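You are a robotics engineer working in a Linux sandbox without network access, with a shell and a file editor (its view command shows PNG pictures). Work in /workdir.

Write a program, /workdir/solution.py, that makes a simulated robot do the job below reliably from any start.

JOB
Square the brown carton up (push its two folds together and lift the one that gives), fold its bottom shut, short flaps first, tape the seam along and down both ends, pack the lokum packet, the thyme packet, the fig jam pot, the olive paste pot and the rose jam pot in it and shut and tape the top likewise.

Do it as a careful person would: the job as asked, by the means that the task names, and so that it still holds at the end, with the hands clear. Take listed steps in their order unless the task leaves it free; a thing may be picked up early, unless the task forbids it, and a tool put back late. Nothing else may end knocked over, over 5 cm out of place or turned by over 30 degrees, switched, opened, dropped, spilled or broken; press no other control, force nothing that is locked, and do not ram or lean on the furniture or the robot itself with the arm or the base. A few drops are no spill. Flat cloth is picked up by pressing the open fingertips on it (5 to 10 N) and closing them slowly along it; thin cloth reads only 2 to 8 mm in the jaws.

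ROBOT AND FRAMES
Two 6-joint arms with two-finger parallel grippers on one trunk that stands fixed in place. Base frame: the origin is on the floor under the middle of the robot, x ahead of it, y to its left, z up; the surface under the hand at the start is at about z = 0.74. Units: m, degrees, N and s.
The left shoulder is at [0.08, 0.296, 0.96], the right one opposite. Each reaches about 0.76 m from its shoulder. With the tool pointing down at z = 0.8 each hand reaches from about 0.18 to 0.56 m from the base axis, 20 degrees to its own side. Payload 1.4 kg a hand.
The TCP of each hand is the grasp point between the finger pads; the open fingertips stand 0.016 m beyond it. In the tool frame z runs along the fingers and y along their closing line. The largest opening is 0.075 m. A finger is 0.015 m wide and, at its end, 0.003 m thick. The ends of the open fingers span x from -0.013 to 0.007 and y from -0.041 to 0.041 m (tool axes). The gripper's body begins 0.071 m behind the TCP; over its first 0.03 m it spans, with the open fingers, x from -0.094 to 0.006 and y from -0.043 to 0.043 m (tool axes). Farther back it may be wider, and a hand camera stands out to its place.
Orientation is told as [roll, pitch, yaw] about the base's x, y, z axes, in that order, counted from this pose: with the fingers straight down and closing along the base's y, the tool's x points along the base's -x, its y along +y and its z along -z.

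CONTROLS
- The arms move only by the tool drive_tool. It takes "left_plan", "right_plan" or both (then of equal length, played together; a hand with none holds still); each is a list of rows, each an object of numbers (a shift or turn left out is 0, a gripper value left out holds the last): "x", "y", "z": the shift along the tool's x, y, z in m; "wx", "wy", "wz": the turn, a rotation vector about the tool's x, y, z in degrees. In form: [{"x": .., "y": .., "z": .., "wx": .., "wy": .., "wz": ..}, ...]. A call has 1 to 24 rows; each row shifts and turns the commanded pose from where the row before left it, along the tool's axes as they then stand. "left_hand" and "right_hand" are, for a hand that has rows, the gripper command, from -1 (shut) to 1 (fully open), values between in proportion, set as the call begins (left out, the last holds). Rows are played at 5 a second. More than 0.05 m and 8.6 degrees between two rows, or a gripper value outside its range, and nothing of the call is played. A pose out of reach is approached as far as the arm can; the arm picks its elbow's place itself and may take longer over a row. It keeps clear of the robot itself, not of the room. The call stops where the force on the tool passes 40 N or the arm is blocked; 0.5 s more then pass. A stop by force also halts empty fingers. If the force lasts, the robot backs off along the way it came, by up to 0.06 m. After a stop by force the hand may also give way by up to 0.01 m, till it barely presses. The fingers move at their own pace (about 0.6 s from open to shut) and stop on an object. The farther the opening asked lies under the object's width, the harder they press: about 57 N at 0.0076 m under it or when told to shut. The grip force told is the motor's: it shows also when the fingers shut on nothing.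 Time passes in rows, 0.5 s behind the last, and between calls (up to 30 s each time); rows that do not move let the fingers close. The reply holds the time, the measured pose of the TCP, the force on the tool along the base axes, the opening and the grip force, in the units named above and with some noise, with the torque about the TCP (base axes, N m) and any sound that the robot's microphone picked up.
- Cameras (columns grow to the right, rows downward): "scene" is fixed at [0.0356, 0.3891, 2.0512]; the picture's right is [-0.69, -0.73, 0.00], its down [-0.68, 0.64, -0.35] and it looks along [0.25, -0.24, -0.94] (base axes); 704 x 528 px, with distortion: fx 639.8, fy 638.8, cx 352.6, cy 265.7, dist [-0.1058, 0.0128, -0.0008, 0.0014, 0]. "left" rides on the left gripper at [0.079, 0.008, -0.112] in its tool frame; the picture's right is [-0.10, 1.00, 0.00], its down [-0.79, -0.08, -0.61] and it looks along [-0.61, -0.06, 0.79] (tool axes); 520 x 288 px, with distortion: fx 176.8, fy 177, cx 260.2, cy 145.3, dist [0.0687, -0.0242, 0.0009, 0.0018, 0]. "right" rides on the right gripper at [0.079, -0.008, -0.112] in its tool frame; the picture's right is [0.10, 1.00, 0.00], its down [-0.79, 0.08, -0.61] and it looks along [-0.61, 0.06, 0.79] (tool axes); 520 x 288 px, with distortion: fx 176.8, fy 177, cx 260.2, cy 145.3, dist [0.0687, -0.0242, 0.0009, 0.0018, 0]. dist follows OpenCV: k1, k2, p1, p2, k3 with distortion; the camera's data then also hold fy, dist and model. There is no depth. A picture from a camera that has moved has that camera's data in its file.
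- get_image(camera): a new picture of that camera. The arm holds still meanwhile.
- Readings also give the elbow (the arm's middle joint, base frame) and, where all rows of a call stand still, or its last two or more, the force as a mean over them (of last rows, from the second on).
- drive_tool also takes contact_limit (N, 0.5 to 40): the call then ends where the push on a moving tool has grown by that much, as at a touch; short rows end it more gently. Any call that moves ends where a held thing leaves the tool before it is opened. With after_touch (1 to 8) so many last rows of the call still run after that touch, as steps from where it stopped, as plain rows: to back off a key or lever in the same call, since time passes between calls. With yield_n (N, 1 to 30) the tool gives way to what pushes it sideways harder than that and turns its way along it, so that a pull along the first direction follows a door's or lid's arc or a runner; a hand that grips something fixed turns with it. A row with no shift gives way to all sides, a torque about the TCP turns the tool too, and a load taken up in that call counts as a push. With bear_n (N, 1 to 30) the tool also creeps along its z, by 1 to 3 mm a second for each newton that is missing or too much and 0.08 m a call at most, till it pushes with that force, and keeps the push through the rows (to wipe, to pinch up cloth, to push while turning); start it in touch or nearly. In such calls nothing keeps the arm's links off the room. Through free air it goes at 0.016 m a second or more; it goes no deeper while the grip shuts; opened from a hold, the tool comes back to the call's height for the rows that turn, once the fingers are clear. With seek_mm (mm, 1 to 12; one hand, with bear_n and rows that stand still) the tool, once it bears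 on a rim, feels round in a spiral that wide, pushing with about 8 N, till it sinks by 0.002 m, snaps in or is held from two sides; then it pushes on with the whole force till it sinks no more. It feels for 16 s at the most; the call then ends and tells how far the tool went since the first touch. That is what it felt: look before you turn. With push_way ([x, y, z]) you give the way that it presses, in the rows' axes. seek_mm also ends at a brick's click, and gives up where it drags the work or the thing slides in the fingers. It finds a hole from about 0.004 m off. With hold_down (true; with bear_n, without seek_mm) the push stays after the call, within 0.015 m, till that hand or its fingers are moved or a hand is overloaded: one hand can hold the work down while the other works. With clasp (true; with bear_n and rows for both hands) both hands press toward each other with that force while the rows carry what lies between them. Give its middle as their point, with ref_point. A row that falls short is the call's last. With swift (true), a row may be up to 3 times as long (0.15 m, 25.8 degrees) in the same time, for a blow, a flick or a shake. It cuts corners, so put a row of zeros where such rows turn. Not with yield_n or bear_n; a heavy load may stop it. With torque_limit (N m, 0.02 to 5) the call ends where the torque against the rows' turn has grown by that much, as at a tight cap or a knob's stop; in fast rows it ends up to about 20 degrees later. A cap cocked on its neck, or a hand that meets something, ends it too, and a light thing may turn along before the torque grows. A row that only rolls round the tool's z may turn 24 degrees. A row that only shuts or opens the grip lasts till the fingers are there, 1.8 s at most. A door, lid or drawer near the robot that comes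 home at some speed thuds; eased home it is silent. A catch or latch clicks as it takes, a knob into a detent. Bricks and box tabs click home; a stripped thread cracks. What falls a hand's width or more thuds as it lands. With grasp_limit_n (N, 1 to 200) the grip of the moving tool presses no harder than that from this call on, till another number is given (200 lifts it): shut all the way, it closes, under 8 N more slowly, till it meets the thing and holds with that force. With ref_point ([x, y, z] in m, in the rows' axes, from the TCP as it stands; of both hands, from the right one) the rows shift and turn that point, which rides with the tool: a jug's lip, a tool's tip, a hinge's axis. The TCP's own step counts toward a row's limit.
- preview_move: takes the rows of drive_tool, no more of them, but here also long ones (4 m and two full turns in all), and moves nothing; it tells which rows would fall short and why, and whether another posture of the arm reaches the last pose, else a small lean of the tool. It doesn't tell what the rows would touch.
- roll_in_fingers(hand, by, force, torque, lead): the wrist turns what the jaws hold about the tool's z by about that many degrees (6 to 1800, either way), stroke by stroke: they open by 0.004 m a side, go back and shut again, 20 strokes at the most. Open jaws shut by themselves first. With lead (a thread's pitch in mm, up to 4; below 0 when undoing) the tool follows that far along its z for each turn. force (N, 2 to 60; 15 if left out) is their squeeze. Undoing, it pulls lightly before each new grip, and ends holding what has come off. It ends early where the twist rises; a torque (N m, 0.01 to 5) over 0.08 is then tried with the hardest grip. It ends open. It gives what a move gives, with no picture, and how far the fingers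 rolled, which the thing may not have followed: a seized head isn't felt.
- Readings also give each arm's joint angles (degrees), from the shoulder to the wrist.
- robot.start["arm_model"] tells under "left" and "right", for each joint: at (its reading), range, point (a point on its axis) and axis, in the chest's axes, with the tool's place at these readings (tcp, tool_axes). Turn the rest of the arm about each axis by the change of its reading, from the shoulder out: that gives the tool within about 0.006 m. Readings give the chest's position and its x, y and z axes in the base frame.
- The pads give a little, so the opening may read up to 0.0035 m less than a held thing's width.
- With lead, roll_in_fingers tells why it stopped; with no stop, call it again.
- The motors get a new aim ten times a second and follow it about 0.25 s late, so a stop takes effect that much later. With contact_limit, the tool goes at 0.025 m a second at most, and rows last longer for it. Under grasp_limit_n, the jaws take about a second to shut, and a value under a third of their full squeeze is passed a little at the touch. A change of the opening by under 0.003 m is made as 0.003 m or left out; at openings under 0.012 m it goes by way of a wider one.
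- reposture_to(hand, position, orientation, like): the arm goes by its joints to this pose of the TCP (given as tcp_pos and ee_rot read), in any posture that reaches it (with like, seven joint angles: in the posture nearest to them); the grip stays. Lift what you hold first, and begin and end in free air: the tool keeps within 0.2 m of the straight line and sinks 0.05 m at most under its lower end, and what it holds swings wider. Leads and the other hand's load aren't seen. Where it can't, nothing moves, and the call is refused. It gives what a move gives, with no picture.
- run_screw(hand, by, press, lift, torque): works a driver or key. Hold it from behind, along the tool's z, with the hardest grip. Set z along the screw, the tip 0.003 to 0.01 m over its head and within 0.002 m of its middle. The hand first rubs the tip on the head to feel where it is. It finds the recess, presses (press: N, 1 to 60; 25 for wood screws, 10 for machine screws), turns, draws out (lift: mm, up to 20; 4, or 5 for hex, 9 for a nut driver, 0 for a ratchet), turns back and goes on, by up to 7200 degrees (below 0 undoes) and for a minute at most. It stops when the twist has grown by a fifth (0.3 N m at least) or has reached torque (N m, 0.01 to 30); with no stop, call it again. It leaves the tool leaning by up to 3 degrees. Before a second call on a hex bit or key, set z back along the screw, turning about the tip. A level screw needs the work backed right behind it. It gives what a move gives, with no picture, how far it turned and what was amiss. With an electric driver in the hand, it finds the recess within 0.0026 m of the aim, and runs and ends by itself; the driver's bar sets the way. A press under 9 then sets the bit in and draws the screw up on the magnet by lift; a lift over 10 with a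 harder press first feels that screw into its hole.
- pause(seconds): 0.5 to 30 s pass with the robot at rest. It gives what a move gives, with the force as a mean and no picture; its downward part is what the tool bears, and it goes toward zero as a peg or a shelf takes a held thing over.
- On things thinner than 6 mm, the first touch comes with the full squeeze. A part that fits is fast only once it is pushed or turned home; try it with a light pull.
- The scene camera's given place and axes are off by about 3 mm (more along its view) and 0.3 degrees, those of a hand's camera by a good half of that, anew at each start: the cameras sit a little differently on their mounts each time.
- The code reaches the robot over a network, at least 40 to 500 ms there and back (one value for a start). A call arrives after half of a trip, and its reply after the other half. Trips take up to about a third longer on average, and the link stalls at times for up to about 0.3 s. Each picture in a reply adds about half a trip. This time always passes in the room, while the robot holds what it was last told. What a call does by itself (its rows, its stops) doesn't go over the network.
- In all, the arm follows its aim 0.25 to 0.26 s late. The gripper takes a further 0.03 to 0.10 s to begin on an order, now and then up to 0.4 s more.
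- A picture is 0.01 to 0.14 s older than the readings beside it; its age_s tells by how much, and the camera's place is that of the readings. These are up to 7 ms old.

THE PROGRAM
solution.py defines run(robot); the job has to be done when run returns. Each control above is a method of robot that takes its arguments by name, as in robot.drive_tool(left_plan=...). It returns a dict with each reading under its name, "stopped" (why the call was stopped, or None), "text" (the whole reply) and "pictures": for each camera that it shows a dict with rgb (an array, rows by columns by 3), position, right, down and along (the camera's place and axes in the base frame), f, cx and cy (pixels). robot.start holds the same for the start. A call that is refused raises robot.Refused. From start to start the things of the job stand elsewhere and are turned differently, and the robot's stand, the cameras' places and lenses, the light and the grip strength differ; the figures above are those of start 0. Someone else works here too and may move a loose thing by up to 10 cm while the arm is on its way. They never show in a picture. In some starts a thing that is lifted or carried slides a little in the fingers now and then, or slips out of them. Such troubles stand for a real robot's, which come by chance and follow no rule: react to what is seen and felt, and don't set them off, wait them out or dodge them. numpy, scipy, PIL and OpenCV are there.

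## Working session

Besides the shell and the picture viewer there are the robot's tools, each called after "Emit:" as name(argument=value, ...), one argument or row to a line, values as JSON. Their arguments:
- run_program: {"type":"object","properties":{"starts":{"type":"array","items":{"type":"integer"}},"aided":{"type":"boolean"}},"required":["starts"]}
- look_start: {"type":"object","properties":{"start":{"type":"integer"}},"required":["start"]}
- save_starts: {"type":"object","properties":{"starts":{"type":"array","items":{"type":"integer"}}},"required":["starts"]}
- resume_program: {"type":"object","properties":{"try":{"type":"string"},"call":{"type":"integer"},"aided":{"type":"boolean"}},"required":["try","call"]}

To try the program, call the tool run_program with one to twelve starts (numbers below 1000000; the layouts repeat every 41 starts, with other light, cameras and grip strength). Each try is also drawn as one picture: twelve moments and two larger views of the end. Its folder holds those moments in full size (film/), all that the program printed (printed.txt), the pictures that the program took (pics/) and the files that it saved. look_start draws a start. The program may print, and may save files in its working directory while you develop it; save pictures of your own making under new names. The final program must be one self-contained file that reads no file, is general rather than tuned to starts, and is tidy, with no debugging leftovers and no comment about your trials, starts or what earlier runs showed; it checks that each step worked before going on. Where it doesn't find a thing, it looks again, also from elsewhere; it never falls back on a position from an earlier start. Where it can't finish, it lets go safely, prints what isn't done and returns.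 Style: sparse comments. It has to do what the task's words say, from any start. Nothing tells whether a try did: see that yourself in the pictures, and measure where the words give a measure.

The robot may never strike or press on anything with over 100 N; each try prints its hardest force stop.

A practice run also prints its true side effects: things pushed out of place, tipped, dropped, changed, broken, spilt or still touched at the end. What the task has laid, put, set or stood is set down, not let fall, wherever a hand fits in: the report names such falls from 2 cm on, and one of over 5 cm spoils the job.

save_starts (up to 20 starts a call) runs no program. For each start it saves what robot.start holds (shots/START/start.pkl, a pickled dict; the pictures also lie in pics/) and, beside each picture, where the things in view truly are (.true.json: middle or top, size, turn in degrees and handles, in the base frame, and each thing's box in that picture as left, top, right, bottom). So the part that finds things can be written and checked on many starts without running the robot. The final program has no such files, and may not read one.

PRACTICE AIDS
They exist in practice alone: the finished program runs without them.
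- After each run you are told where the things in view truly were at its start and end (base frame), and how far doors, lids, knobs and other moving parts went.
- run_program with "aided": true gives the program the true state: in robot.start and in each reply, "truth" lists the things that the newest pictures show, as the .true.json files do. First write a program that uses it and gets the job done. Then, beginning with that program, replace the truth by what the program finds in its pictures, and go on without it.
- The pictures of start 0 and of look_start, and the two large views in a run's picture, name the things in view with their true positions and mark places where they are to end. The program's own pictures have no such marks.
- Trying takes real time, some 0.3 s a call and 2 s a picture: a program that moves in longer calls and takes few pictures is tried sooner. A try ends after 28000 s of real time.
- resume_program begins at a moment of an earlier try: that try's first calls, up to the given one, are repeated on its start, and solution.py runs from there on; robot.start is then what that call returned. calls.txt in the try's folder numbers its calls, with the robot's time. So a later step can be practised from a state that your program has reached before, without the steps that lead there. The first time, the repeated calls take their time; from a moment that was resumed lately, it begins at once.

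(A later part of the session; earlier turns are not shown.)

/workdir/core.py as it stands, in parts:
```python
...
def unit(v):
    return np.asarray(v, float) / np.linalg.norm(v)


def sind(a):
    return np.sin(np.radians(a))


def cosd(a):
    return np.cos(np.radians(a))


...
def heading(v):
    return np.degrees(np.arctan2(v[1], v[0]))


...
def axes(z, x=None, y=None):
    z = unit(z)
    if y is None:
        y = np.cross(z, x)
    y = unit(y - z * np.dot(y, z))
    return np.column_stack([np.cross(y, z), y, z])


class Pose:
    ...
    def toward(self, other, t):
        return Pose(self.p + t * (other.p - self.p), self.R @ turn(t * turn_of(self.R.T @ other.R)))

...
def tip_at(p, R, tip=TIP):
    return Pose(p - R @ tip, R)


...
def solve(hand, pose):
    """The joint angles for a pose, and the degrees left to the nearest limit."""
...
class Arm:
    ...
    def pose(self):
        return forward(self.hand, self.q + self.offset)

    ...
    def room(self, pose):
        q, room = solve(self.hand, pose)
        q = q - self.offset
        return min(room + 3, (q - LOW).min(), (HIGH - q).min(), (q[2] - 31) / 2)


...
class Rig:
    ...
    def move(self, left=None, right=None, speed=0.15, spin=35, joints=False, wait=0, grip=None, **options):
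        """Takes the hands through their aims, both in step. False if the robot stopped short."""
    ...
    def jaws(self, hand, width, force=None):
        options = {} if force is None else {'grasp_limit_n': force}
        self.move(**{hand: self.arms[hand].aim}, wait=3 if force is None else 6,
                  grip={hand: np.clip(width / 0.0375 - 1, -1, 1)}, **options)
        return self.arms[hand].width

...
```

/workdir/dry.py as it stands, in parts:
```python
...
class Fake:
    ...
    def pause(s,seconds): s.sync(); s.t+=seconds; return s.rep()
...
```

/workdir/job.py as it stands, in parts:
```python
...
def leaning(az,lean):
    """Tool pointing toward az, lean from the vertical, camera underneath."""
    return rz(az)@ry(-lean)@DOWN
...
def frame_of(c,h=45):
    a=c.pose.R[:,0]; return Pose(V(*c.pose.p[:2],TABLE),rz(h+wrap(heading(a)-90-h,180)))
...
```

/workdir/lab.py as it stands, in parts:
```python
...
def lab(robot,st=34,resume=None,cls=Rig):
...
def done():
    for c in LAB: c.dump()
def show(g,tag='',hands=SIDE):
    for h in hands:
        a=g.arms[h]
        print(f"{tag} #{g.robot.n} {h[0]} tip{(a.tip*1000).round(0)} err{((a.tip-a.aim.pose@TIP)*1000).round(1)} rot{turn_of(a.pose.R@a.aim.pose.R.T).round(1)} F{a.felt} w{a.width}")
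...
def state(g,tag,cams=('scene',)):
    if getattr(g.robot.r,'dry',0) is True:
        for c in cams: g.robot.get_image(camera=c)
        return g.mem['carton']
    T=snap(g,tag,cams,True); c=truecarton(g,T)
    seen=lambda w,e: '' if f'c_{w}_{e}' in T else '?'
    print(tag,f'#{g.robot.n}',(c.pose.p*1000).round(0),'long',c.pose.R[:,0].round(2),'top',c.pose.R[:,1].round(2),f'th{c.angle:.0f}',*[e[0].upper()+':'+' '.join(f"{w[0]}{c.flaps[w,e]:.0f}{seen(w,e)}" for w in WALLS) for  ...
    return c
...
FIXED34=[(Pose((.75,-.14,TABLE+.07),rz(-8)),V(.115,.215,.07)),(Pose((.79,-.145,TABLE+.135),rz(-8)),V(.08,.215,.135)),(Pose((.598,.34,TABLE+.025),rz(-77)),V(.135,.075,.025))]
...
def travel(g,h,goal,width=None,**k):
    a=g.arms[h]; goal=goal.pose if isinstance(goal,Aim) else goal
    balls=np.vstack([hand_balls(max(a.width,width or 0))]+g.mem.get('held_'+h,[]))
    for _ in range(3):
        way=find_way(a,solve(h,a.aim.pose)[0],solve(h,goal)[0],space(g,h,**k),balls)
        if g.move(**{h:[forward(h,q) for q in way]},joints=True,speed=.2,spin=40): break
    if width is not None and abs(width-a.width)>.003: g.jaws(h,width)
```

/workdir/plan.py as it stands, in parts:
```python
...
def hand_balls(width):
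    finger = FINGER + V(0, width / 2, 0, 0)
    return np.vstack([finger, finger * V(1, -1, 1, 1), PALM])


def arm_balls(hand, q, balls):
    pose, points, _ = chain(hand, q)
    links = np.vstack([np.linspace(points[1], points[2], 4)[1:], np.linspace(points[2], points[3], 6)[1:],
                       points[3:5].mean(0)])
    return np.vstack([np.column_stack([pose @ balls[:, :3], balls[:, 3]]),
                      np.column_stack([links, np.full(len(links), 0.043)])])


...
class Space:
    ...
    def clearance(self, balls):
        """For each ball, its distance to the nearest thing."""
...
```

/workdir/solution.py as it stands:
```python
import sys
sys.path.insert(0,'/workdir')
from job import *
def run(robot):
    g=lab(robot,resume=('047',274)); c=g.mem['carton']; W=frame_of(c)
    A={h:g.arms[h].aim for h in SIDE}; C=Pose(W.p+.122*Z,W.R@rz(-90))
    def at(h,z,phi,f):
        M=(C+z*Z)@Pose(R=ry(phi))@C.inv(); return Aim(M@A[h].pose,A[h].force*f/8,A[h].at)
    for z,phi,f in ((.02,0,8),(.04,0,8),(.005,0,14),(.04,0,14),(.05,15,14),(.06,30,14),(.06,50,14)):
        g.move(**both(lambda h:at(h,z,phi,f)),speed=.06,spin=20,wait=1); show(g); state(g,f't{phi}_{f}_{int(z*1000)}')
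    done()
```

```bash
cd /workdir; cat plan.py carton.py dry.py dev.py pv.py; ls runs | tail -15; ls runs/048*; ls runs/048*/pics | head -40
```

```text
from carton import *

# ---------------------------------------------------------------- keeping clear

TRUNK = [(Pose((0.04, 0, 0.875)), V(0.12, 0.42, 0.018)), (Pose((-0.04, 0, 1.2)), V(0.04, 0.04, 0.35))]
TOP = (Pose((0.7, 0, TABLE - 0.5)), V(0.56, 1, 0.5))
FINGER = np.array([[-0.003, 0.002, 0.009, 0.008], [-0.008, 0.004, -0.008, 0.014], [-0.014, 0.007, -0.028, 0.02],
                   [-0.008, 0.014, -0.058, 0.018], [-0.04, 0.013, -0.052, 0.02], [-0.072, 0.013, -0.064, 0.02]])
PALM = np.array([[-0.015, 0.025, -0.085, 0.022], [-0.015, -0.025, -0.085, 0.022], [-0.072, 0.025, -0.085, 0.022],
                 [-0.072, -0.025, -0.085, 0.022], [-0.044, 0, -0.115, 0.036], [-0.044, 0, -0.1664, 0.04],
                 [0.085, 0, -0.118, 0.022], [0.035, 0, -0.115, 0.018]])


def hand_balls(width):
    finger = FINGER + V(0, width / 2, 0, 0)
    return np.vstack([finger, finger * V(1, -1, 1, 1), PALM])


def arm_balls(hand, q, balls):
    pose, points, _ = chain(hand, q)
    links = np.vstack([np.linspace(points[1], points[2], 4)[1:], np.linspace(points[2], points[3], 6)[1:],
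                       points[3:5].mean(0)])
    return np.vstack([np.column_stack([pose @ balls[:, :3], balls[:, 3]]),
                      np.column_stack([links, np.full(len(links), 0.043)])])


def box_balls(pose, half, size=0.035):
    counts = np.ceil(half / size).astype(int)
    grid = np.meshgrid(*[((np.arange(n) + 0.5) / n * 2 - 1) * h for n, h in zip(counts, half)])
    centres = pose @ np.column_stack([part.ravel() for part in grid])
    return np.column_stack([centres, np.full(len(centres), 0.85 * np.linalg.norm(half / counts))])


class Space:
    def __init__(self, boxes, balls=None):
        self.p = np.array([pose.p for pose, _ in boxes])
        self.R = np.array([pose.R for pose, _ in boxes])
        self.half = np.array([half for _, half in boxes])
        self.balls = balls

    def clearance(self, balls):
        """For each ball, its distance to the nearest thing."""
        over = np.abs(np.einsum('nbi,bij->nbj', balls[:, None, :3] - self.p, self.R)) - self.half
        gap = (np.linalg.norm(np.maximum(over, 0), axis=2) + np.minimum(over.max(2), 0)).min(1)
        if self.balls is not None:
            apart = np.linalg.norm(balls[:, None, :3] - self.balls[:, :3], axis=2) - self.balls[:, 3]
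            gap = np.minimum(gap, apart.min(1))
        return gap - balls[:, 3]


def find_way(arm, start, goal, space, balls, margin=0.02):
    """Joint angles to pass through between two postures."""
    weight = V(1, 1, 0.8, 0.5, 0.5, 0.3)
    ends = [space.clearance(arm_balls(arm.hand, q, balls)) for q in (start, goal)]

    def span(a, b):
        return np.linalg.norm((a - b) * weight)

    def clear(q):
        need = margin
        for end, gap in zip((start, goal), ends):
            need = np.minimum(need, gap - 0.003 + 0.001 * span(q, end))
        return (space.clearance(arm_balls(arm.hand, q, balls)) >= need).all()

    def free(a, b):
        steps = np.linspace(a, b, int(span(a, b) / 2.5) + 2)
        return all(clear(q) for q in np.vstack([steps[2::4], steps[::4], steps[1::2]]))

    if free(start, goal):
        return [goal]
    rng = np.random.default_rng(0)
    low, high = LOW + 6 + V(0, 0, 34, 0, 0, 0), HIGH - 6
    trees = [[[start]], [[goal]]]
    for attempt in range(1500):
        mine, other = trees[attempt % 2], trees[1 - attempt % 2]
        aim = np.clip(start + rng.random() * (goal - start) + rng.normal(0, 10 + attempt / 30, 6) / weight, low, high)
        base = min(mine, key=lambda way: span(way[-1], aim))
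        q = base[-1] + (aim - base[-1]) * min(1, 25 / span(base[-1], aim))
        if not clear(q) or not free(base[-1], q):
            continue
        mine.append(base + [q])
        meet = min(other, key=lambda way: span(way[-1], q))
        if free(q, meet[-1]):
            way = mine[-1] + meet[::-1]
            way = way[::-1] if attempt % 2 else way
            short = []
            while len(way) > 1:
                way = way[next(k for k in range(len(way) - 1, 0, -1) if k == 1 or free(way[0], way[k])):]
                short.append(way[0])
            return short
    raise Trouble(f'the {arm.hand} arm finds no free way')
from core import *

# ---------------------------------------------------------------- the carton

LONG, WIDE, HIGH_WALL, CARD, FLAP, SLOT = 0.2, 0.14, 0.102, 0.0035, 0.071, 0.003
WALLS = ('front', 'right', 'back', 'left')
ENDS = {'bottom': -1, 'top': 1}


class Carton:
    """Its axes: x along the front wall, y from bottom to top, z from the front wall to the back wall."""

    def __init__(self, pose, angle=2.0, flaps=None):
        self.pose, self.angle = pose, angle
        self.flaps = dict(flaps or {(wall, end): 0.0 for wall in WALLS for end in ENDS})

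    def plates(self):
        """Each wall and flap as a pose (z inward) and half sizes."""
        slant = V(cosd(self.angle), 0, sind(self.angle))
        corner = -(LONG * X + WIDE * slant) / 2
        out = {}
        for wall, way, length in zip(WALLS, (X, slant, -X, -slant), (LONG, WIDE, LONG, WIDE)):
            R = np.column_stack([way, Y, np.cross(way, Y)])
            middle = Pose(corner + way * length / 2 - R[:, 2] * CARD / 2, R)
            half = HIGH_WALL / 2 - (0.004 if length == WIDE else 0)
            out[wall] = (self.pose @ middle, V(length / 2, half, CARD / 2))
            for end, s in ENDS.items():
                hinge = middle @ Pose((0, s * half, 0), rx(s * self.flaps[wall, end]))
                out[wall, end] = (self.pose @ hinge @ Pose((0, s * FLAP / 2, 0)), V(length / 2 - SLOT, FLAP / 2, CARD / 2))
            corner = corner + way * length
        return out
import sys,os; sys.path.insert(0,'/workdir')
import lab as labmod
from lab import *
class Fake:
    dry=True
    class Refused(Exception): pass
    def __init__(s,st=34):
        s.start=pickle.load(open(f'/workdir/shots/{st}/start.pkl','rb')); s.t=0
        import dev; s.start['truth']=list(dev.truth(st).values())
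        s.cmd=None; s.w={h:.075 for h in SIDE}
    def sync(s):
        g=labmod.LAB[-1].g
        if s.cmd is None: s.cmd={h:g.arms[h].sent for h in SIDE}; s.w={h:g.arms[h].width for h in SIDE}
    def rep(s):
        r={'stopped':None,'text':'','pictures':{}}
        for h in SIDE:
            q,m=solve(h,s.cmd[h]); 
            r[h+'_tcp_pos']=s.cmd[h].p; r[h+'_ee_rot']=Rotation.from_matrix(s.cmd[h].R@DOWN).as_euler('xyz',degrees=True)
            r[h+'_joint angles']=list(np.insert(q,2,0)); r[h+'_gripper_width']=s.w[h]; r[h+'_ft_force']=[0,0,0]
        return r
    def drive_tool(s,**a):
        s.sync()
        for h in SIDE:
            lo=99
            for r in a.get(h+'_plan',[]):
                s.cmd[h]=s.cmd[h]@Pose([r.get(k,0) for k in 'xyz'],turn([r.get('w'+k,0) for k in 'xyz'])); lo=min(lo,solve(h,s.cmd[h])[1])
            if lo<1.5: print('   TIGHT',h,'call',labmod.LAB[-1].n+1,round(lo,1),solve(h,s.cmd[h])[0].round(0))
            if h+'_hand' in a: s.w[h]=(a[h+'_hand']+1)*.0375
        s.t+=.7+.2*len(a.get('left_plan') or a.get('right_plan'))
        return s.rep()
    def pause(s,seconds): s.sync(); s.t+=seconds; return s.rep()
    def get_image(s,camera): return {'stopped':None,'text':'','pictures':{camera:s.start['pictures'][camera]}}
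if __name__=='__main__':
    os.makedirs('/tmp/dry/pics',exist_ok=True); os.chdir('/tmp/dry')
    import runpy; f=Fake(); runpy.run_path('/workdir/solution.py')['run'](f); print('dry time',f.t)
import pickle, json, numpy as np, cv2
def proj(p,P):
    P=np.asarray(P,float); d=P-np.asarray(p['position'])
    x=d@np.asarray(p['right']); y=d@np.asarray(p['down']); z=d@np.asarray(p['along'])
    z=np.where(z>1e-3,z,np.nan)
    x=x/z;y=y/z
    k1,k2,p1,p2,k3=p.get('dist',[0]*5)
    r=x*x+y*y
    r=np.where(r<3.2,r,np.nan)
    g=1+k1*r+k2*r*r+k3*r**3
    u=x*g+2*p1*x*y+p2*(r+2*x*x); v=y*g+p1*(r+2*y*y)+2*p2*x*y
    return np.stack([p['f']*u+p['cx'],p.get('fy',p['f'])*v+p['cy']],-1)
def top(p,z=0.745,x0=0.05,x1=0.95,y0=-0.8,y1=0.6,res=0.002):
    xs=np.arange(x1,x0,-res); ys=np.arange(y1,y0,-res)
    X,Y=np.meshgrid(xs,ys,indexing='ij')
    uv=np.nan_to_num(proj(p,np.stack([X,Y,np.full_like(X,z)],-1)),nan=-10).astype(np.float32)
    return cv2.remap(p['rgb'],uv[...,0],uv[...,1],cv2.INTER_CUBIC)
def load(i):
    return pickle.load(open(f'/workdir/shots/{i}/start.pkl','rb'))
def truth(i):
    T={}
    for c in ['scene','left','right']:
        for t in json.load(open(f'/workdir/shots/{i}/pics/000_{c}.true.json'))['things']: T[t['name']]=t
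    return T
def save(n,im): cv2.imwrite(n,im[...,::-1] if im.ndim==3 else im)
def sheet(ims,cols):
    h=max(i.shape[0] for i in ims); w=max(i.shape[1] for i in ims)
    out=np.zeros((h*((len(ims)+cols-1)//cols),w*cols,3),np.uint8)
    for k,i in enumerate(ims):
        if i.ndim==2: i=np.dstack([i]*3)
        out[k//cols*h:k//cols*h+i.shape[0],k%cols*w:k%cols*w+i.shape[1]]=i
    return out
import sys,glob,os
from dev import *
# usage: pv.py run cols scale name1 name2 ... (prefix match in pics/ or film/), crop with name:x0,y0,x1,y1
run=sorted(glob.glob('/workdir/runs/*'+sys.argv[1]+'*'))[-1] if sys.argv[1]!='-' else sorted(glob.glob('/workdir/runs/*'))[-1]
ims=[]
for n in sys.argv[4:]:
    n,_,c=n.partition(':')
    fs=sorted(glob.glob(f'{run}/pics/{n}*.png')) if not n.startswith('f') else sorted(glob.glob(f'{run}/film/{n[1:]}*.png'))
    for f in fs:
        im=cv2.imread(f)[...,::-1]
        if 'left' in os.path.basename(f) or 'right' in os.path.basename(f): im=im[::-1,::-1]
        if c:
            x0,y0,x1,y1=map(int,c.split(',')); im=im[y0:y1,x0:x1]
        k=float(sys.argv[3])
        if k>10: k=k/im.shape[1]
        im=cv2.resize(np.ascontiguousarray(im),None,fx=k,fy=k,interpolation=cv2.INTER_CUBIC if k>1 else cv2.INTER_AREA)
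        im=(255*(im/255.)**.75).astype(np.uint8)
        cv2.putText(im,os.path.basename(f)[:-4],(4,14),0,.5,(0,255,255),1)
        ims.append(im)
save('/workdir/v/a.png',sheet(ims,int(sys.argv[2])))
034_start34
035_start34
036_start34
037_start34
038_start34
039_start34
040_start34
041_start34
042_start34
043_start34
044_start34
045_start34
046_start34
047_start34
048_start34
calls.txt
film
film.png
pics
printed.txt
solution.py
state.pkl
335_scene.json
335_scene.png
337_scene.json
337_scene.png
339_scene.json
339_scene.png
341_scene.json
341_scene.png
343_scene.json
343_scene.png
345_scene.json
345_scene.png
347_scene.json
347_scene.png
st0_14_40_scene.pkl
st0_14_40_scene.png
st0_14_5_scene.pkl
st0_14_5_scene.png
st0_8_20_scene.pkl
st0_8_20_scene.png
st0_8_40_scene.pkl
st0_8_40_scene.png
st15_14_50_scene.pkl
st15_14_50_scene.png
st30_14_60_scene.pkl
st30_14_60_scene.png
st50_14_60_scene.pkl
st50_14_60_scene.png
```

```bash
cd /workdir; cat runs/048*/printed.txt; python pv.py 048 2 600 st0_14_40:200,100,560,400 st15:200,100,560,400 st30:200,100,560,400 st50:200,100,560,400
```

```text
 #275 l tip[462. -32. 872.] err[-10.4  -4.9  -9. ] rot[ 0.4  2.6 -1.6] F[ 5.7  4.  -4.2] w0.0448
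 #275 r tip[ 387. -154.  882.] err[-3.6  2.6  5.6] rot[ 0.6 -0.1  0.6] F[-3.5 -6.4 -5. ] w0.0448
t0_8_20 #276 [421. -93. 872.] long [ 0.85 -0.53 -0.03] top [-0.03  0.01 -1.  ] th87 B:f90 r90 b90 l92 T:f-1? r-0? b-0 l-0 
 #277 l tip[462. -32. 892.] err[-10.5  -5.   -8.3] rot[ 0.4  2.4 -1.7] F[ 5.6  3.4 -3.7] w0.0448
 #277 r tip[ 386. -154.  902.] err[-4.6  3.   5.5] rot[ 0.7 -0.3  0.7] F[-2.9 -6.2 -4.7] w0.0448
t0_8_40 #278 [420. -93. 892.] long [ 0.85 -0.52 -0.03] top [-0.03  0.01 -1.  ] th87 B:f90 r90 b90 l92 T:f-1? r-0? b-0 l-0 
 #279 l tip[462. -35. 864.] err[-11.   -7.9  -2. ] rot[ 0.   1.6 -2.1] F[ 1.  11.9  3.6] w0.0448
 #279 r tip[ 387. -154.  866.] err[-2.8  2.8  4.6] rot[ 0.7 -0.4  0.4] F[-4.6 -9.5  2. ] w0.0448
t0_14_5 #280 [421. -93. 863.] long [ 0.85 -0.53 -0.01] top [-0.01  0.01 -1.  ] th87 B:f90 r90 b90 l92 T:f-1? r-0? b-0 l-0 
 #281 l tip[460. -36. 894.] err[-12.7  -8.1  -6.3] rot[ 0.2  1.9 -2.2] F[ 9.8  8.5 -3.3] w0.0448
 #281 r tip[ 386. -154.  901.] err[-3.9  2.9  4.6] rot[ 0.7 -0.7  0.5] F[ -7.7 -10.1  -4.1] w0.0448
t0_14_40 #282 [420. -93. 892.] long [ 0.85 -0.53 -0.02] top [-0.01  0.02 -1.  ] th87 B:f90 r90 b90 l92 T:f-1? r-0? b-0 l-0 
 #283 l tip[459. -33. 905.] err[-13.5  -6.   -4.5] rot[-0.4  1.9 -2.6] F[ 5.3  9.9 -2.9] w0.0448
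 #283 r tip[ 385. -154.  911.] err[-3.5  1.9  5.6] rot[ 0.6 -0.7  0.5] F[-7.7 -7.8 -4.2] w0.0448
t15_14_50 #284 [418. -90. 901.] long [ 0.83 -0.49 -0.27] top [-0.23  0.16 -0.96] th87 B:f90 r90? b90 l92 T:f1 r-0? b-0 l-0 
 #285 l tip[457. -30. 907.] err[-14.3  -3.3 -11.3] rot[ 0.8  2.2 -1.4] F[ 6.3 12.1 -2.1] w0.0451
 #285 r tip[ 390. -148.  935.] err[ 2.7  7.4 19.8] rot[ 1.6 -4.3  2.2] F[-9.5 -9.3  1.2] w0.0448
t30_14_60 #286 [388. -77. 875.] long [ 0.87 -0.5  -0.  ] top [-0.12 -0.2  -0.97] th87 B:f90 r90 b90 l92 T:f1? r-0? b1 l-0 
 #287 l tip[454. -29. 908.] err[-15.6  -3.7  -9.1] rot[ 0.6  1.9 -1.7] F[-1.3 12.4 -3.2] w0.0451
 #287 r tip[ 400. -153.  941.] err[14.1  1.4 25.2] rot[ 0.5 -8.   1.3] F[-7.8 -8.7  2. ] w0.0448
t50_14_60 #288 [387. -80. 885.] long [ 0.89 -0.45 -0.09] top [-0.2  -0.2  -0.96] th87 B:f90 r90 b90 l92 T:f1 r-0? b2 l-0? 
```

View /workdir/v/a.png

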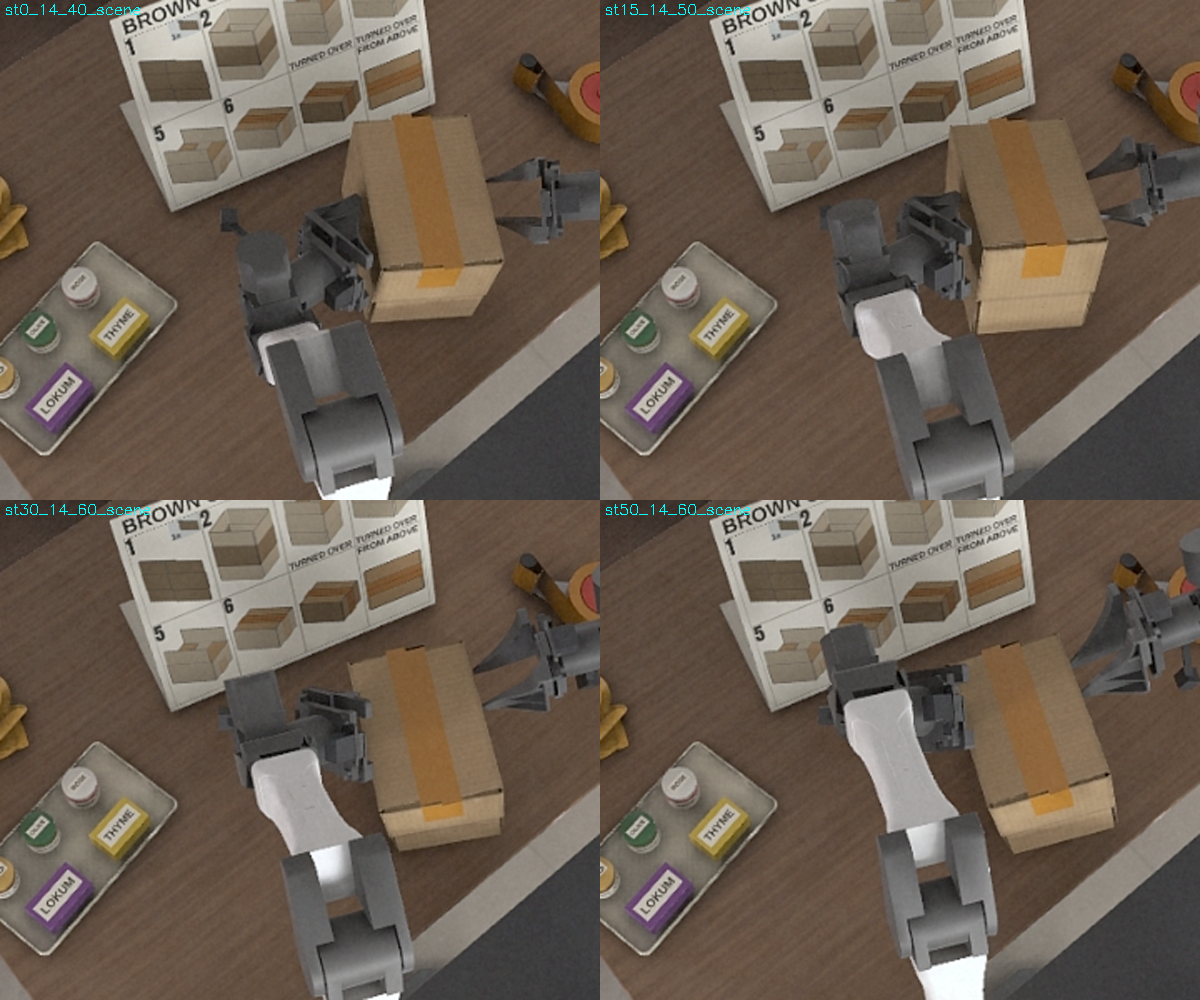

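```bash
cd /workdir
cat > /tmp/s1.py <<'E'
import sys; sys.path.insert(0,'/workdir')
from job import *
sp=Space(TRUNK+[TOP])
def best(hand,S,head,half,span=180,w=.05,zs=(.85,.905,.81)):
    arm=Arm(hand); HB=hand_balls(w); n=rz(head)@X  # push direction
    taus=np.arange(-40,41,10); out=[]
    phis=np.arange(0,span+1,15); zz=np.interp(phis,(0,30,span-45,span),(zs[0],zs[1],zs[1],zs[2]))
    tab={}
    def sc(r,t,z):
        k=(r%360,t,round(z,3))
        if k not in tab:
            R=axes(n,x=-Z)@rz(r)@ry(t); P=tip_at(V(*S,z)-half*n,R); q=solve(hand,P)[0]
            tab[k]=(min(arm.room(P),1000*sp.clearance(arm_balls(hand,q,HB)).min()),q)
        return tab[k]
    for r0 in range(0,360,15):
        for d in (1,-1):
            val=[(sc(r0,t,zz[0])[0],[t]) for t in taus]
            for i in range(1,len(phis)):
                new=[]
                for t in taus:
                    s,q=sc(r0+d*phis[i],t,zz[i])
                    c=[(min(s,v[0]),v[1]+[t]) for v in val if abs(v[1][-1]-t)<=10 and np.abs(sc(r0+d*phis[i-1],v[1][-1],zz[i-1])[1]-q).max()<45]
                    new.append(max(c,key=lambda v:v[0]) if c else (-99,[t]))
                val=new
            b=max(val,key=lambda v:v[0]); out.append((round(b[0]),r0,d,[int(t) for t in b[1]]))
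    return max(out)
for S in ((.42,-.1),(.39,-.2)):
  for head in (30,45,60,75,90):
    print(S,'R',head,best('right',S,head,.0735),best('right',S,head,.0735,span=90,zs=(.86,.905,.845))[:3])
  for head in (-30,-45,-60,-75,-90):
    print(S,'L',head,best('left',S,head,.0735),best('left',S,head,.1035)[:3])
E
time python /tmp/s1.py
```

```text
(0.42, -0.1) R 30 (-37, 270, 1, [40, 30, 20, 10, 0, 0, 0, 0, 0, 10, 20, 30, 40]) (22, 315, 1)
(0.42, -0.1) R 45 (-36, 345, 1, [20, 10, 0, 0, 0, 0, 0, 0, 0, -10, -20, -30, -40]) (15, 330, 1)
(0.42, -0.1) R 60 (-17, 345, 1, [20, 10, 0, 0, 0, 0, 0, 0, -10, -20, -30, -40, -40]) (16, 330, 1)
(0.42, -0.1) R 75 (-7, 300, 1, [20, 10, 0, 0, 0, 0, 0, 0, 0, 0, 0, -10, -20]) (15, 315, 1)
(0.42, -0.1) R 90 (-19, 90, 1, [-10, -20, -30, -40, -40, -40, -40, -40, -30, -20, -10, 0, 0]) (14, 105, 1)
(0.42, -0.1) L -30 (-25, 255, 1, [0, 10, 0, 0, 0, 0, 0, 0, 0, 10, 20, 30, 40]) (-31, 345, 1)
(0.42, -0.1) L -45 (-16, 120, -1, [-30, -30, -20, -10, 0, 0, 0, 0, 0, 0, 0, 10, 10]) (-28, 225, 1)
(0.42, -0.1) L -60 (-11, 240, 1, [-30, -20, -10, 0, 0, 0, 0, 0, 0, 10, 20, 30, 40]) (-14, 225, 1)
(0.42, -0.1) L -75 (-4, 240, 1, [-20, -10, -10, 0, 0, 0, 0, 0, 0, 0, 10, 20, 30]) (-4, 225, 1)
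(0.42, -0.1) L -90 (10, 240, 1, [-20, -10, 0, 0, 0, 0, 0, 0, 0, 10, 20, 30, 40]) (9, 240, 1)
(0.39, -0.2) R 30 (-72, 15, -1, [-40, -40, -40, -40, -40, -40, -40, -40, -40, -40, -40, -40, -40]) (4, 345, 1)
(0.39, -0.2) R 45 (-41, 330, 1, [20, 10, 0, 0, 0, 0, 0, 0, 0, -10, -20, -30, -40]) (11, 345, 1)
(0.39, -0.2) R 60 (-2, 120, 1, [-10, -20, -30, -40, -40, -40, -40, -30, -20, -10, 0, 0, 0]) (17, 150, 1)
(0.39, -0.2) R 75 (-10, 105, 1, [-30, -40, -40, -40, -40, -40, -40, -30, -20, -10, 0, 0, 0]) (16, 120, 1)
(0.39, -0.2) R 90 (-25, 90, 1, [-20, -10, -10, -10, -20, -30, -40, -40, -40, -30, -20, -10, 0]) (12, 105, 1)
(0.39, -0.2) L -30 (-26, 60, -1, [40, 30, 20, 10, 0, 0, 0, 0, 0, 0, 10, 10, 10]) (-31, 330, 1)
(0.39, -0.2) L -45 (-17, 225, 1, [0, 0, 0, 0, 0, 0, 0, 0, 0, 10, 20, 30, 40]) (-23, 60, -1)
(0.39, -0.2) L -60 (-5, 120, -1, [-10, -20, -20, -10, 0, 0, 0, 0, 0, 0, 0, 10, 10]) (-10, 120, -1)
(0.39, -0.2) L -75 (1, 240, 1, [-20, -20, -10, 0, 0, 0, 0, 0, 0, 0, 0, 10, 20]) (-5, 240, 1)
(0.39, -0.2) L -90 (7, 240, 1, [-30, -30, -20, -10, 0, 0, 0, 0, 0, 0, 0, 10, 20]) (8, 240, 1)
real	0m20.699s
user	0m20.619s
sys	0m0.067s
```

```bash
cd /workdir; cat >> job.py <<'E'
def roll_over(g,A,B,high,low,way=None,half=.0735,width=.05,force=5,tag='t'):
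    """A, B: frames on the table, x from the right hand to the left. high/low: heights of the clasp before/after."""
    def body(t,way):
        F=A.toward(B,t); phi=90*t; lift=.02*(0<t<1)
        return Pose(F.p+(high*cosd(phi)+low*sind(phi)+lift)*Z,F.R@rx(way*phi))
    def drive(t,plan,out=0,f=0,up=0):
        way,r0,t0,t1=plan; C=body(t,way)+up*Z; tau=t0+t*(t1-t0); at=V(np.interp(tau,(-8,8),(.004,-.009)),0,.016)
        return Aim(C@tip_at(V(-half-out,0,0),axes(X,x=-Z)@rz(r0)@ry(tau),at),f*C.R[:,0],at)
    def pivot(t,plan,out=0,f=0,up=0):
        C=body(t,1)+up*Z; at=V(.004,0,.016)
        return Aim(tip_at(C@V(half+out,0,0),leaning(heading(-C.R[:,0])+plan[0],plan[1]),at),-f*C.R[:,0],at)
    sp=Space(TRUNK+[TOP]+FIXED34); ts=np.linspace(0,1,5)
    def score(h,aims,w):
        m=99; last=None
        for a in aims:
            q=solve(h,a.pose)[0]; m=min(m,g.arms[h].room(a.pose))
            if m<0 or last is not None and np.abs(q-last).max()>60: return -1
            b=arm_balls(h,q,hand_balls(w)); last=q
            plane=((b[:,:3]-a.pose@TIP)@-unit(a.force)-b[:,3])[[2,3,4,5]+list(range(8,20))].min()
            m=min(m,1000*sp.clearance(b).min()-5,1000*plane+5)
        return m
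    plans=[(w,r,a,b) for w in ([way] if way else (1,-1)) for r in range(0,360,15) for a in range(-30,31,15) for b in range(-30,31,15)]
    s=lambda p:score('right',[drive(0,p,.02,1)]+[drive(t,p,0,1) for t in ts]+[drive(1,p,.02,1)],width); R=max(plans,key=s); print('drive',R,s(R))
    s=lambda p:score('left',[pivot(t,p,o,1) for t in (0,.5,1) for o in (0,.02)],0); L=max(((a,l) for a in (-15,0,15,30) for l in (55,65,75)),key=s); print('pivot',L,s(L))
    two=lambda way:dict(right=[drive(t,R,*p) for t,*p in way],left=[pivot(t,L,*p) for t,*p in way])
    g.jaws('right',width); travel(g,'right',drive(0,R,.02),gun=False); g.jaws('left',0); travel(g,'left',pivot(0,L,.02),gun=False)
    g.move(**two([(0,.002),(0,0,force)]),speed=.04,wait=1); show(g); state(g,tag+'0')
    g.move(**two([(0,0,force,.02)]+[(t,0,force) for t in (.17,.33,.5)]),speed=.1,spin=30); show(g); state(g,tag+'1')
    g.move(**two([(t,0,force) for t in (.67,.83,.99)]),speed=.1,spin=30); show(g); state(g,tag+'2')
    g.move(**two([(1,0,force,-.004),(1,0,0),(1,.02)]),speed=.05)
    c=g.mem['carton']
    if getattr(g.robot.r,'dry',0) is True: c.pose=body(1,R[0])@body(0,R[0]).inv()@c.pose
    state(g,tag+'3'); return R[0]
E
cat > solution.py <<'E'
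import sys
sys.path.insert(0,'/workdir')
from job import *
def run(robot):
    g=lab(robot,resume=('047',266)); c=g.mem['carton']; W=frame_of(c)
    way=roll_over(g,W,W,.122,.1035)
    c=g.mem['carton']
    if abs(c.pose.R[2,0])>.9:
        W=Pose(V(*c.pose.p[:2],TABLE),rz(heading(c.pose.R[:,2]*np.sign(c.pose.R[:,2]@W.R[:,0]))))
        roll_over(g,W,W,.1035,.056,way,tag='u')
    done()
E
time python dry.py | grep -v '^ *#'
```

```text
drive (1, 330, 30, 15) 5.214088176119191
pivot (30, 75) 15.841134816001334
drive (1, 345, 15, 30) 4.681053575477566
pivot (15, 65) 12.21991632328492
dry time 43.7
real	0m3.252s
user	0m3.250s
sys	0m0.098s
```

```bash
cd /workdir; sed -i 's/            m=min(m,1000\*sp.clearance(b).min()-5,1000\*plane+5)/            m=min(m,1000*sp.clearance(b).min()-5,1000*plane+5)\n            if VERB: print("   ",round(g.arms[h].room(a.pose)),round(1000*sp.clearance(b).min()),sp.clearance(b).argmin(),round(1000*plane),q.round(0))/; s/R=max(plans,key=s); print(.drive.,R,s(R))/VERB=0; R=max(plans,key=s); VERB=DEBUG; print("drive",R,s(R)); VERB=0/' job.py; echo "DEBUG=1" >> job.py; python dry.py | grep -v '^ *#'; sed -i 's/^DEBUG=1/DEBUG=0/' job.py
```

```text
    5 68 28 13 [ 12.  -2. 167. -46.  63. -48.]
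    8 74 27 13 [ 16.   1. 164. -47.  67. -46.]
    22 111 20 15 [  7.  -8. 150. -15.  48. -34.]
    30 112 20 16 [  0.  -1. 142.  -9.  33. -21.]
    18 101 18 18 [ -4.  12. 141. -19.  22.  -3.]
    11 53 18 20 [ -6.  38. 143. -59.  14.  30.]
    8 53 18 20 [-10.  35. 143. -48.  12.  21.]
drive (1, 330, 30, 15) 5.214088176119191
pivot (30, 75) 15.841134816001334
    6 27 18 20 [ -0.  23. 166. -75.  38. -35.]
    8 27 18 20 [  4.  24. 164. -76.  42. -32.]
    19 70 18 18 [  1.   8. 153. -37.  35. -21.]
    23 80 18 16 [ -2.  15. 141. -16.  26. -14.]
    13 74 18 15 [ -4.  29. 127.   3.  17. -14.]
    5 10 9 13 [ -5.  57. 103.  42.   8. -35.]
    6 10 9 13 [ -8.  60.  99.  60.   9. -52.]
drive (1, 345, 15, 30) 4.681053575477566
pivot (15, 65) 12.21991632328492
dry time 43.7
```

Emit:
resume_program(
  try="047_start34",
  call=266,
  aided=true,
)

```text
start 34: the program ran to its end; ended at 531 s after 13 calls; force stops 0; side effects: none; picture: runs/049_start34/film.png
truly, at the start (base frame, m): brown carton middle [0.444, -0.048, 0.742], turned -100.0 degrees; lokum packet middle [0.545, 0.395, 0.759], turned -77.0 degrees; brown carton inside top [0.4, -0.04, 0.813], turned -100.0 degrees; thyme packet middle [0.571, 0.278, 0.761], turned -77.0 degrees; fig jam pot middle [0.614, 0.441, 0.765], turned -77.0 degrees; olive paste pot middle [0.632, 0.363, 0.765], turned -77.0 degrees; rose jam pot middle [0.649, 0.285, 0.765], turned -77.0 degrees; brown carton left bottom flap middle [0.368, -0.004, 0.748], turned to 0.0 degrees (shut 90.0, open 0.0); brown carton front bottom flap middle [0.359, -0.033, 0.742], turned to 0.0 degrees (shut 90.0, open 0.0); brown carton back bottom flap middle [0.334, -0.171, 0.751], turned to 0.0 degrees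 (shut 90.0, open 0.0); brown carton left wall middle [0.449, -0.019, 0.748], turned to 2.0 degrees (shut 90.0, open 0.0); brown carton back wall middle [0.419, -0.186, 0.751], turned to 178.0 degrees (shut 90.0, open 0.0); brown carton left top flap middle [0.53, -0.033, 0.748], turned to 0.0 degrees (shut 90.0, open 0.0); brown carton front top flap middle [0.529, -0.063, 0.742], turned to 0.0 degrees (shut 90.0, open 0.0); brown carton back top flap middle [0.504, -0.201, 0.751], turned to 0.0 degrees (shut 90.0, open 0.0)
truly, at the end (base frame, m): brown carton middle [0.369, -0.134, 0.861], turned -44.0 degrees; lokum packet middle [0.545, 0.395, 0.759], turned -77.0 degrees; brown carton inside top [0.419, -0.082, 0.906], turned -44.0 degrees; thyme packet middle [0.571, 0.278, 0.761], turned -77.0 degrees; fig jam pot middle [0.614, 0.441, 0.765], turned -77.0 degrees; olive paste pot middle [0.632, 0.363, 0.765], turned -77.0 degrees; rose jam pot middle [0.649, 0.285, 0.765], turned -77.0 degrees; brown carton back wall middle [0.473, -0.036, 0.861], turned to 92.8 degrees (shut 90.0, open 0.0); brown carton front top flap middle [0.369, -0.133, 0.775], turned to 1.7 degrees (shut 90.0, open 0.0); brown carton back bottom flap middle [0.449, -0.061, 0.912], turned to 90.3 degrees (shut 90.0, open 0.0); brown carton back top flap middle [0.474, -0.036, 0.775], turned to -0.1 degrees (shut 90.0, open 0.0); brown carton front bottom flap middle [0.394, -0.108, 0.912], turned to 90.3 degrees (shut 90.0, open 0.0); brown carton left bottom flap middle [0.373, -0.04, 0.907], turned to 92.5 degrees (shut 90.0, open 0.0); brown carton left wall middle [0.348, -0.014, 0.861], turned to 87.2 degrees (shut 90.0, open 0.0); brown carton right bottom flap middle [0.47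, -0.13, 0.908], turned to 90.1 degrees (shut 90.0, open 0.0); brown carton right wall middle [0.494, -0.156, 0.861], turned to 87.2 degrees (shut 90.0, open 0.0)
truly, parts that move: brown carton left bottom flap turns from 90 (shut) to 0 (open) degrees: 0 at the start, 0 to 92.5 on the way, 92.5 at the end; brown carton front bottom flap turns from 90 (shut) to 0 (open) degrees: 0 at the start, 0 to 90.3 on the way, 90.3 at the end; brown carton back bottom flap turns from 90 (shut) to 0 (open) degrees: 0 at the start, 0 to 90.4 on the way, 90.3 at the end; brown carton left wall turns from 90 (shut) to 0 (open) degrees: 2 at the start, 2 to 87.2 on the way, 87.2 at the end; brown carton back wall turns from 90 (shut) to 0 (open) degrees: 178 at the start, 92.8 to 178 on the way, 92.8 at the end; brown carton left top flap turns from 90 (shut) to 0 (open) degrees: 0 at the start, -0.1 to 0 on the way, -0.1 at the end; brown carton front top flap turns from 90 (shut) to 0 (open) degrees: 0 at the start, 0 to 1.7 on the way, 1.7 at the end; brown carton back top flap turns from 90 (shut) to 0 (open) degrees: 0 at the start, -0.1 to 0 on the way, -0.1 at the end
drive (1, 330, 30, 15) 5.214088176119191
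pivot (30, 75) 15.841134816001334
 #272 l tip[462. -33. 868.] err[-3.4 -3.4 -0.4] rot[-0.2  0.9 -0.6] F[ 6.1  2.1 -2.6] w0.0
 #272 r tip[ 386. -155.  862.] err[-3.3  1.9  4.2] rot[ 0.3 -0.4  0.3] F[-3.  -4.4 -1.7] w0.05
t0 #273 [423. -95. 862.] long [ 0.85 -0.52  0.  ] top [ 0.  0. -1.] th87 B:f90 r90 b90 l92 T:f-1? r-0? b-0 l-0 
 #274 l tip[462. -33. 923.] err[-4.3 -3.1 -3.1] rot[-0.1  1.3 -0.6] F[ 2.2  3.8 -3.7] w0.0
 #274 r tip[ 379. -155.  908.] err[-7.3 -0.4 -6.1] rot[-0.5  1.8 -0.2] F[-6.  -1.3 -1. ] w0.05
t1 #275 [418. -89. 901.] long [ 0.81 -0.58 -0.01] top [ 0.1   0.17 -0.98] th87 B:f90 r90 b90 l92 T:f-1? r-0? b-0 l-0 
 #276 l tip[468. -34. 883.] err[ 2.2 -4.2 11.1] rot[-0.7 -0.7 -0.2] F[2.3 4.7 4.5] w0.0
 #276 r tip[ 376. -151.  869.] err[-7.8  1.2  6.3] rot[0.7 0.2 1.1] F[-2.7 -2.2  4. ] w0.0497
t2 #277 [418. -85. 868.] long [ 0.73 -0.68 -0.  ] top [ 0.08  0.09 -0.99] th87 B:f90 r90 b90 l92 T:f-1? r-0? b-0 l-0 
t3 #279 [421. -85. 861.] long [ 0.72 -0.7  -0.  ] top [-0. -0. -1.] th87 B:f90 r90 b90 l92 T:f-1? r-0? b-0 l-0
```

```bash
cd /workdir; python pv.py 049 2 600 st0:280,120,620,380 st1:280,120,620,380 st2:280,120,620,380 st3:280,120,620,380
```

```text
(no output)
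```

View /workdir/v/a.png

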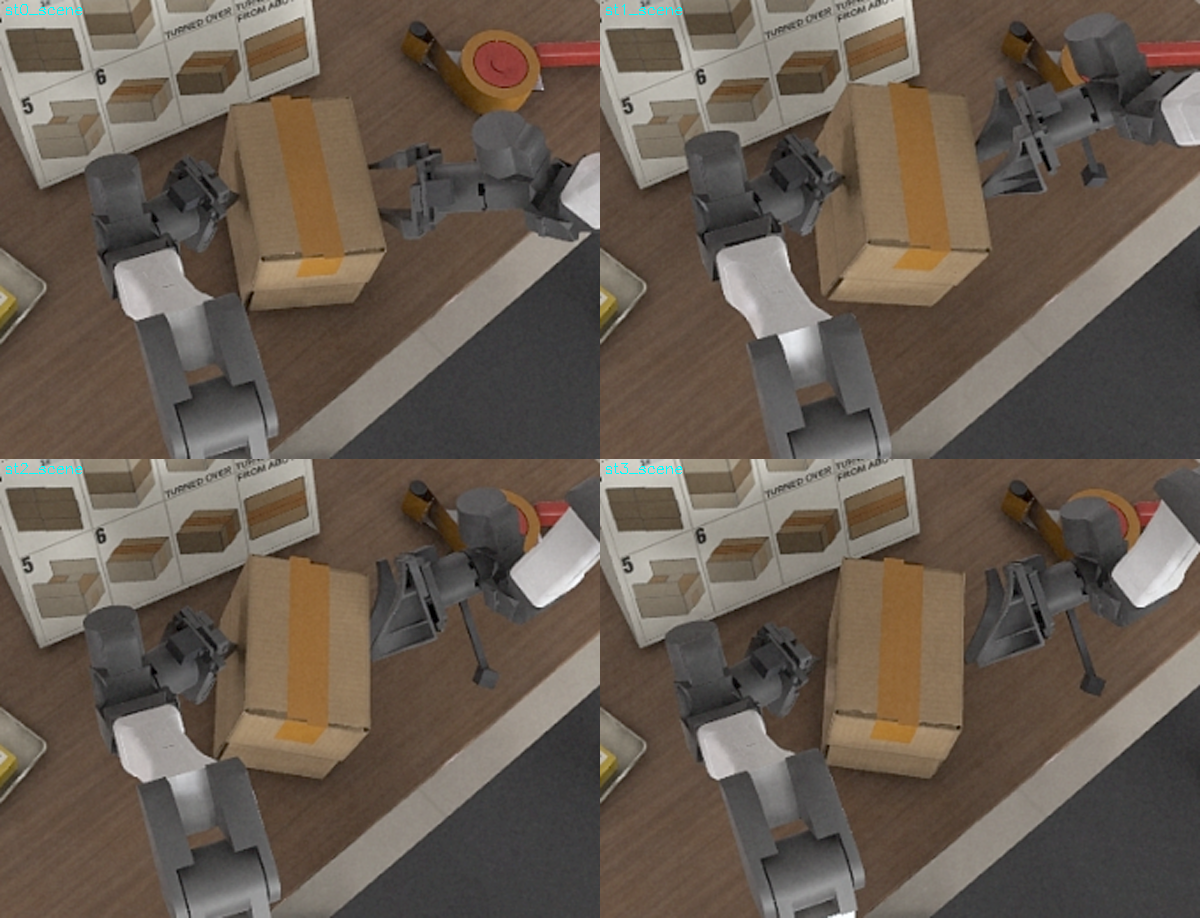

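```bash
cd /workdir
cat >> job.py <<'E'
def swing_over(g,W,force=5,a=.012,low=.082,half=.0735):
    """W: frame on the table, x from the right hand to the left."""
    at=V(.004,0,.016)
    def pivot(h,plan,y,z,out=0,f=0):
        s=SIDE[h]; return Aim(W@tip_at(V(s*(half+out),y,z),leaning(90+90*s+plan[0],plan[1]),at),-s*f*W.R[:,0],at)
    sp=Space(TRUNK+[TOP]+FIXED34); HB=hand_balls(0)
    def score(h,plan):
        m=99
        for z,out in ((low,.02),(low,0),(.155,0)):
            P=pivot(h,plan,0,z,out).pose; b=arm_balls(h,solve(h,P)[0],HB)
            plane=((W.inv()@b[:,:3])[:,0]*SIDE[h]-half-b[:,3])[[2,3,4,5]+list(range(8,20))].min()
            m=min(m,g.arms[h].room(P),1000*sp.clearance(b).min()-5,1000*plane)
        return m
    plans={h:max(((az,l) for az in range(-40,41,10) for l in range(45,80,5)),key=lambda p:score(h,p)) for h in SIDE}
    print(plans,[score(h,plans[h]) for h in SIDE])
    two=lambda *way:{h:[pivot(h,plans[h],*p) for p in way] for h in SIDE}
    for h in SIDE: g.jaws(h,0); travel(g,h,pivot(h,plans[h],a,low,.02),gun=False)
    g.move(**two((a,low,.002),(a,low,0,force)),speed=.04,wait=1); show(g); state(g,'t0')
    g.move(**two((a-.02,low+.03,0,force)),speed=.06); state(g,'t1')
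    g.move(**two((a-.03,.16,0,force)),speed=.06); show(g); state(g,'t2'); state(g,'t3'); g.robot.pause(seconds=2); state(g,'t4')
    g.move(**two((a-.03,.125,0,force),(-a,.176-low-.006,0,force)),speed=.05); show(g); state(g,'t5')
    g.move(**two((-a,.176-low-.006,0,0),(-a,.176-low,.02)),speed=.05)
    return state(g,'t6')
E
cat > solution.py <<'E'
import sys
sys.path.insert(0,'/workdir')
from job import *
def run(robot):
    g=lab(robot,resume=('047',266)); c=g.mem['carton']; W=frame_of(c)
    swing_over(g,W)
    done()
E
time python dry.py | grep -v '^ *#'
```

```text
{'left': (20, 75), 'right': (0, 70)} [np.float64(11.441760114322989), np.float64(13.649954351430722)]
dry time 28.299999999999997
real	0m0.697s
user	0m0.722s
sys	0m0.102s
```

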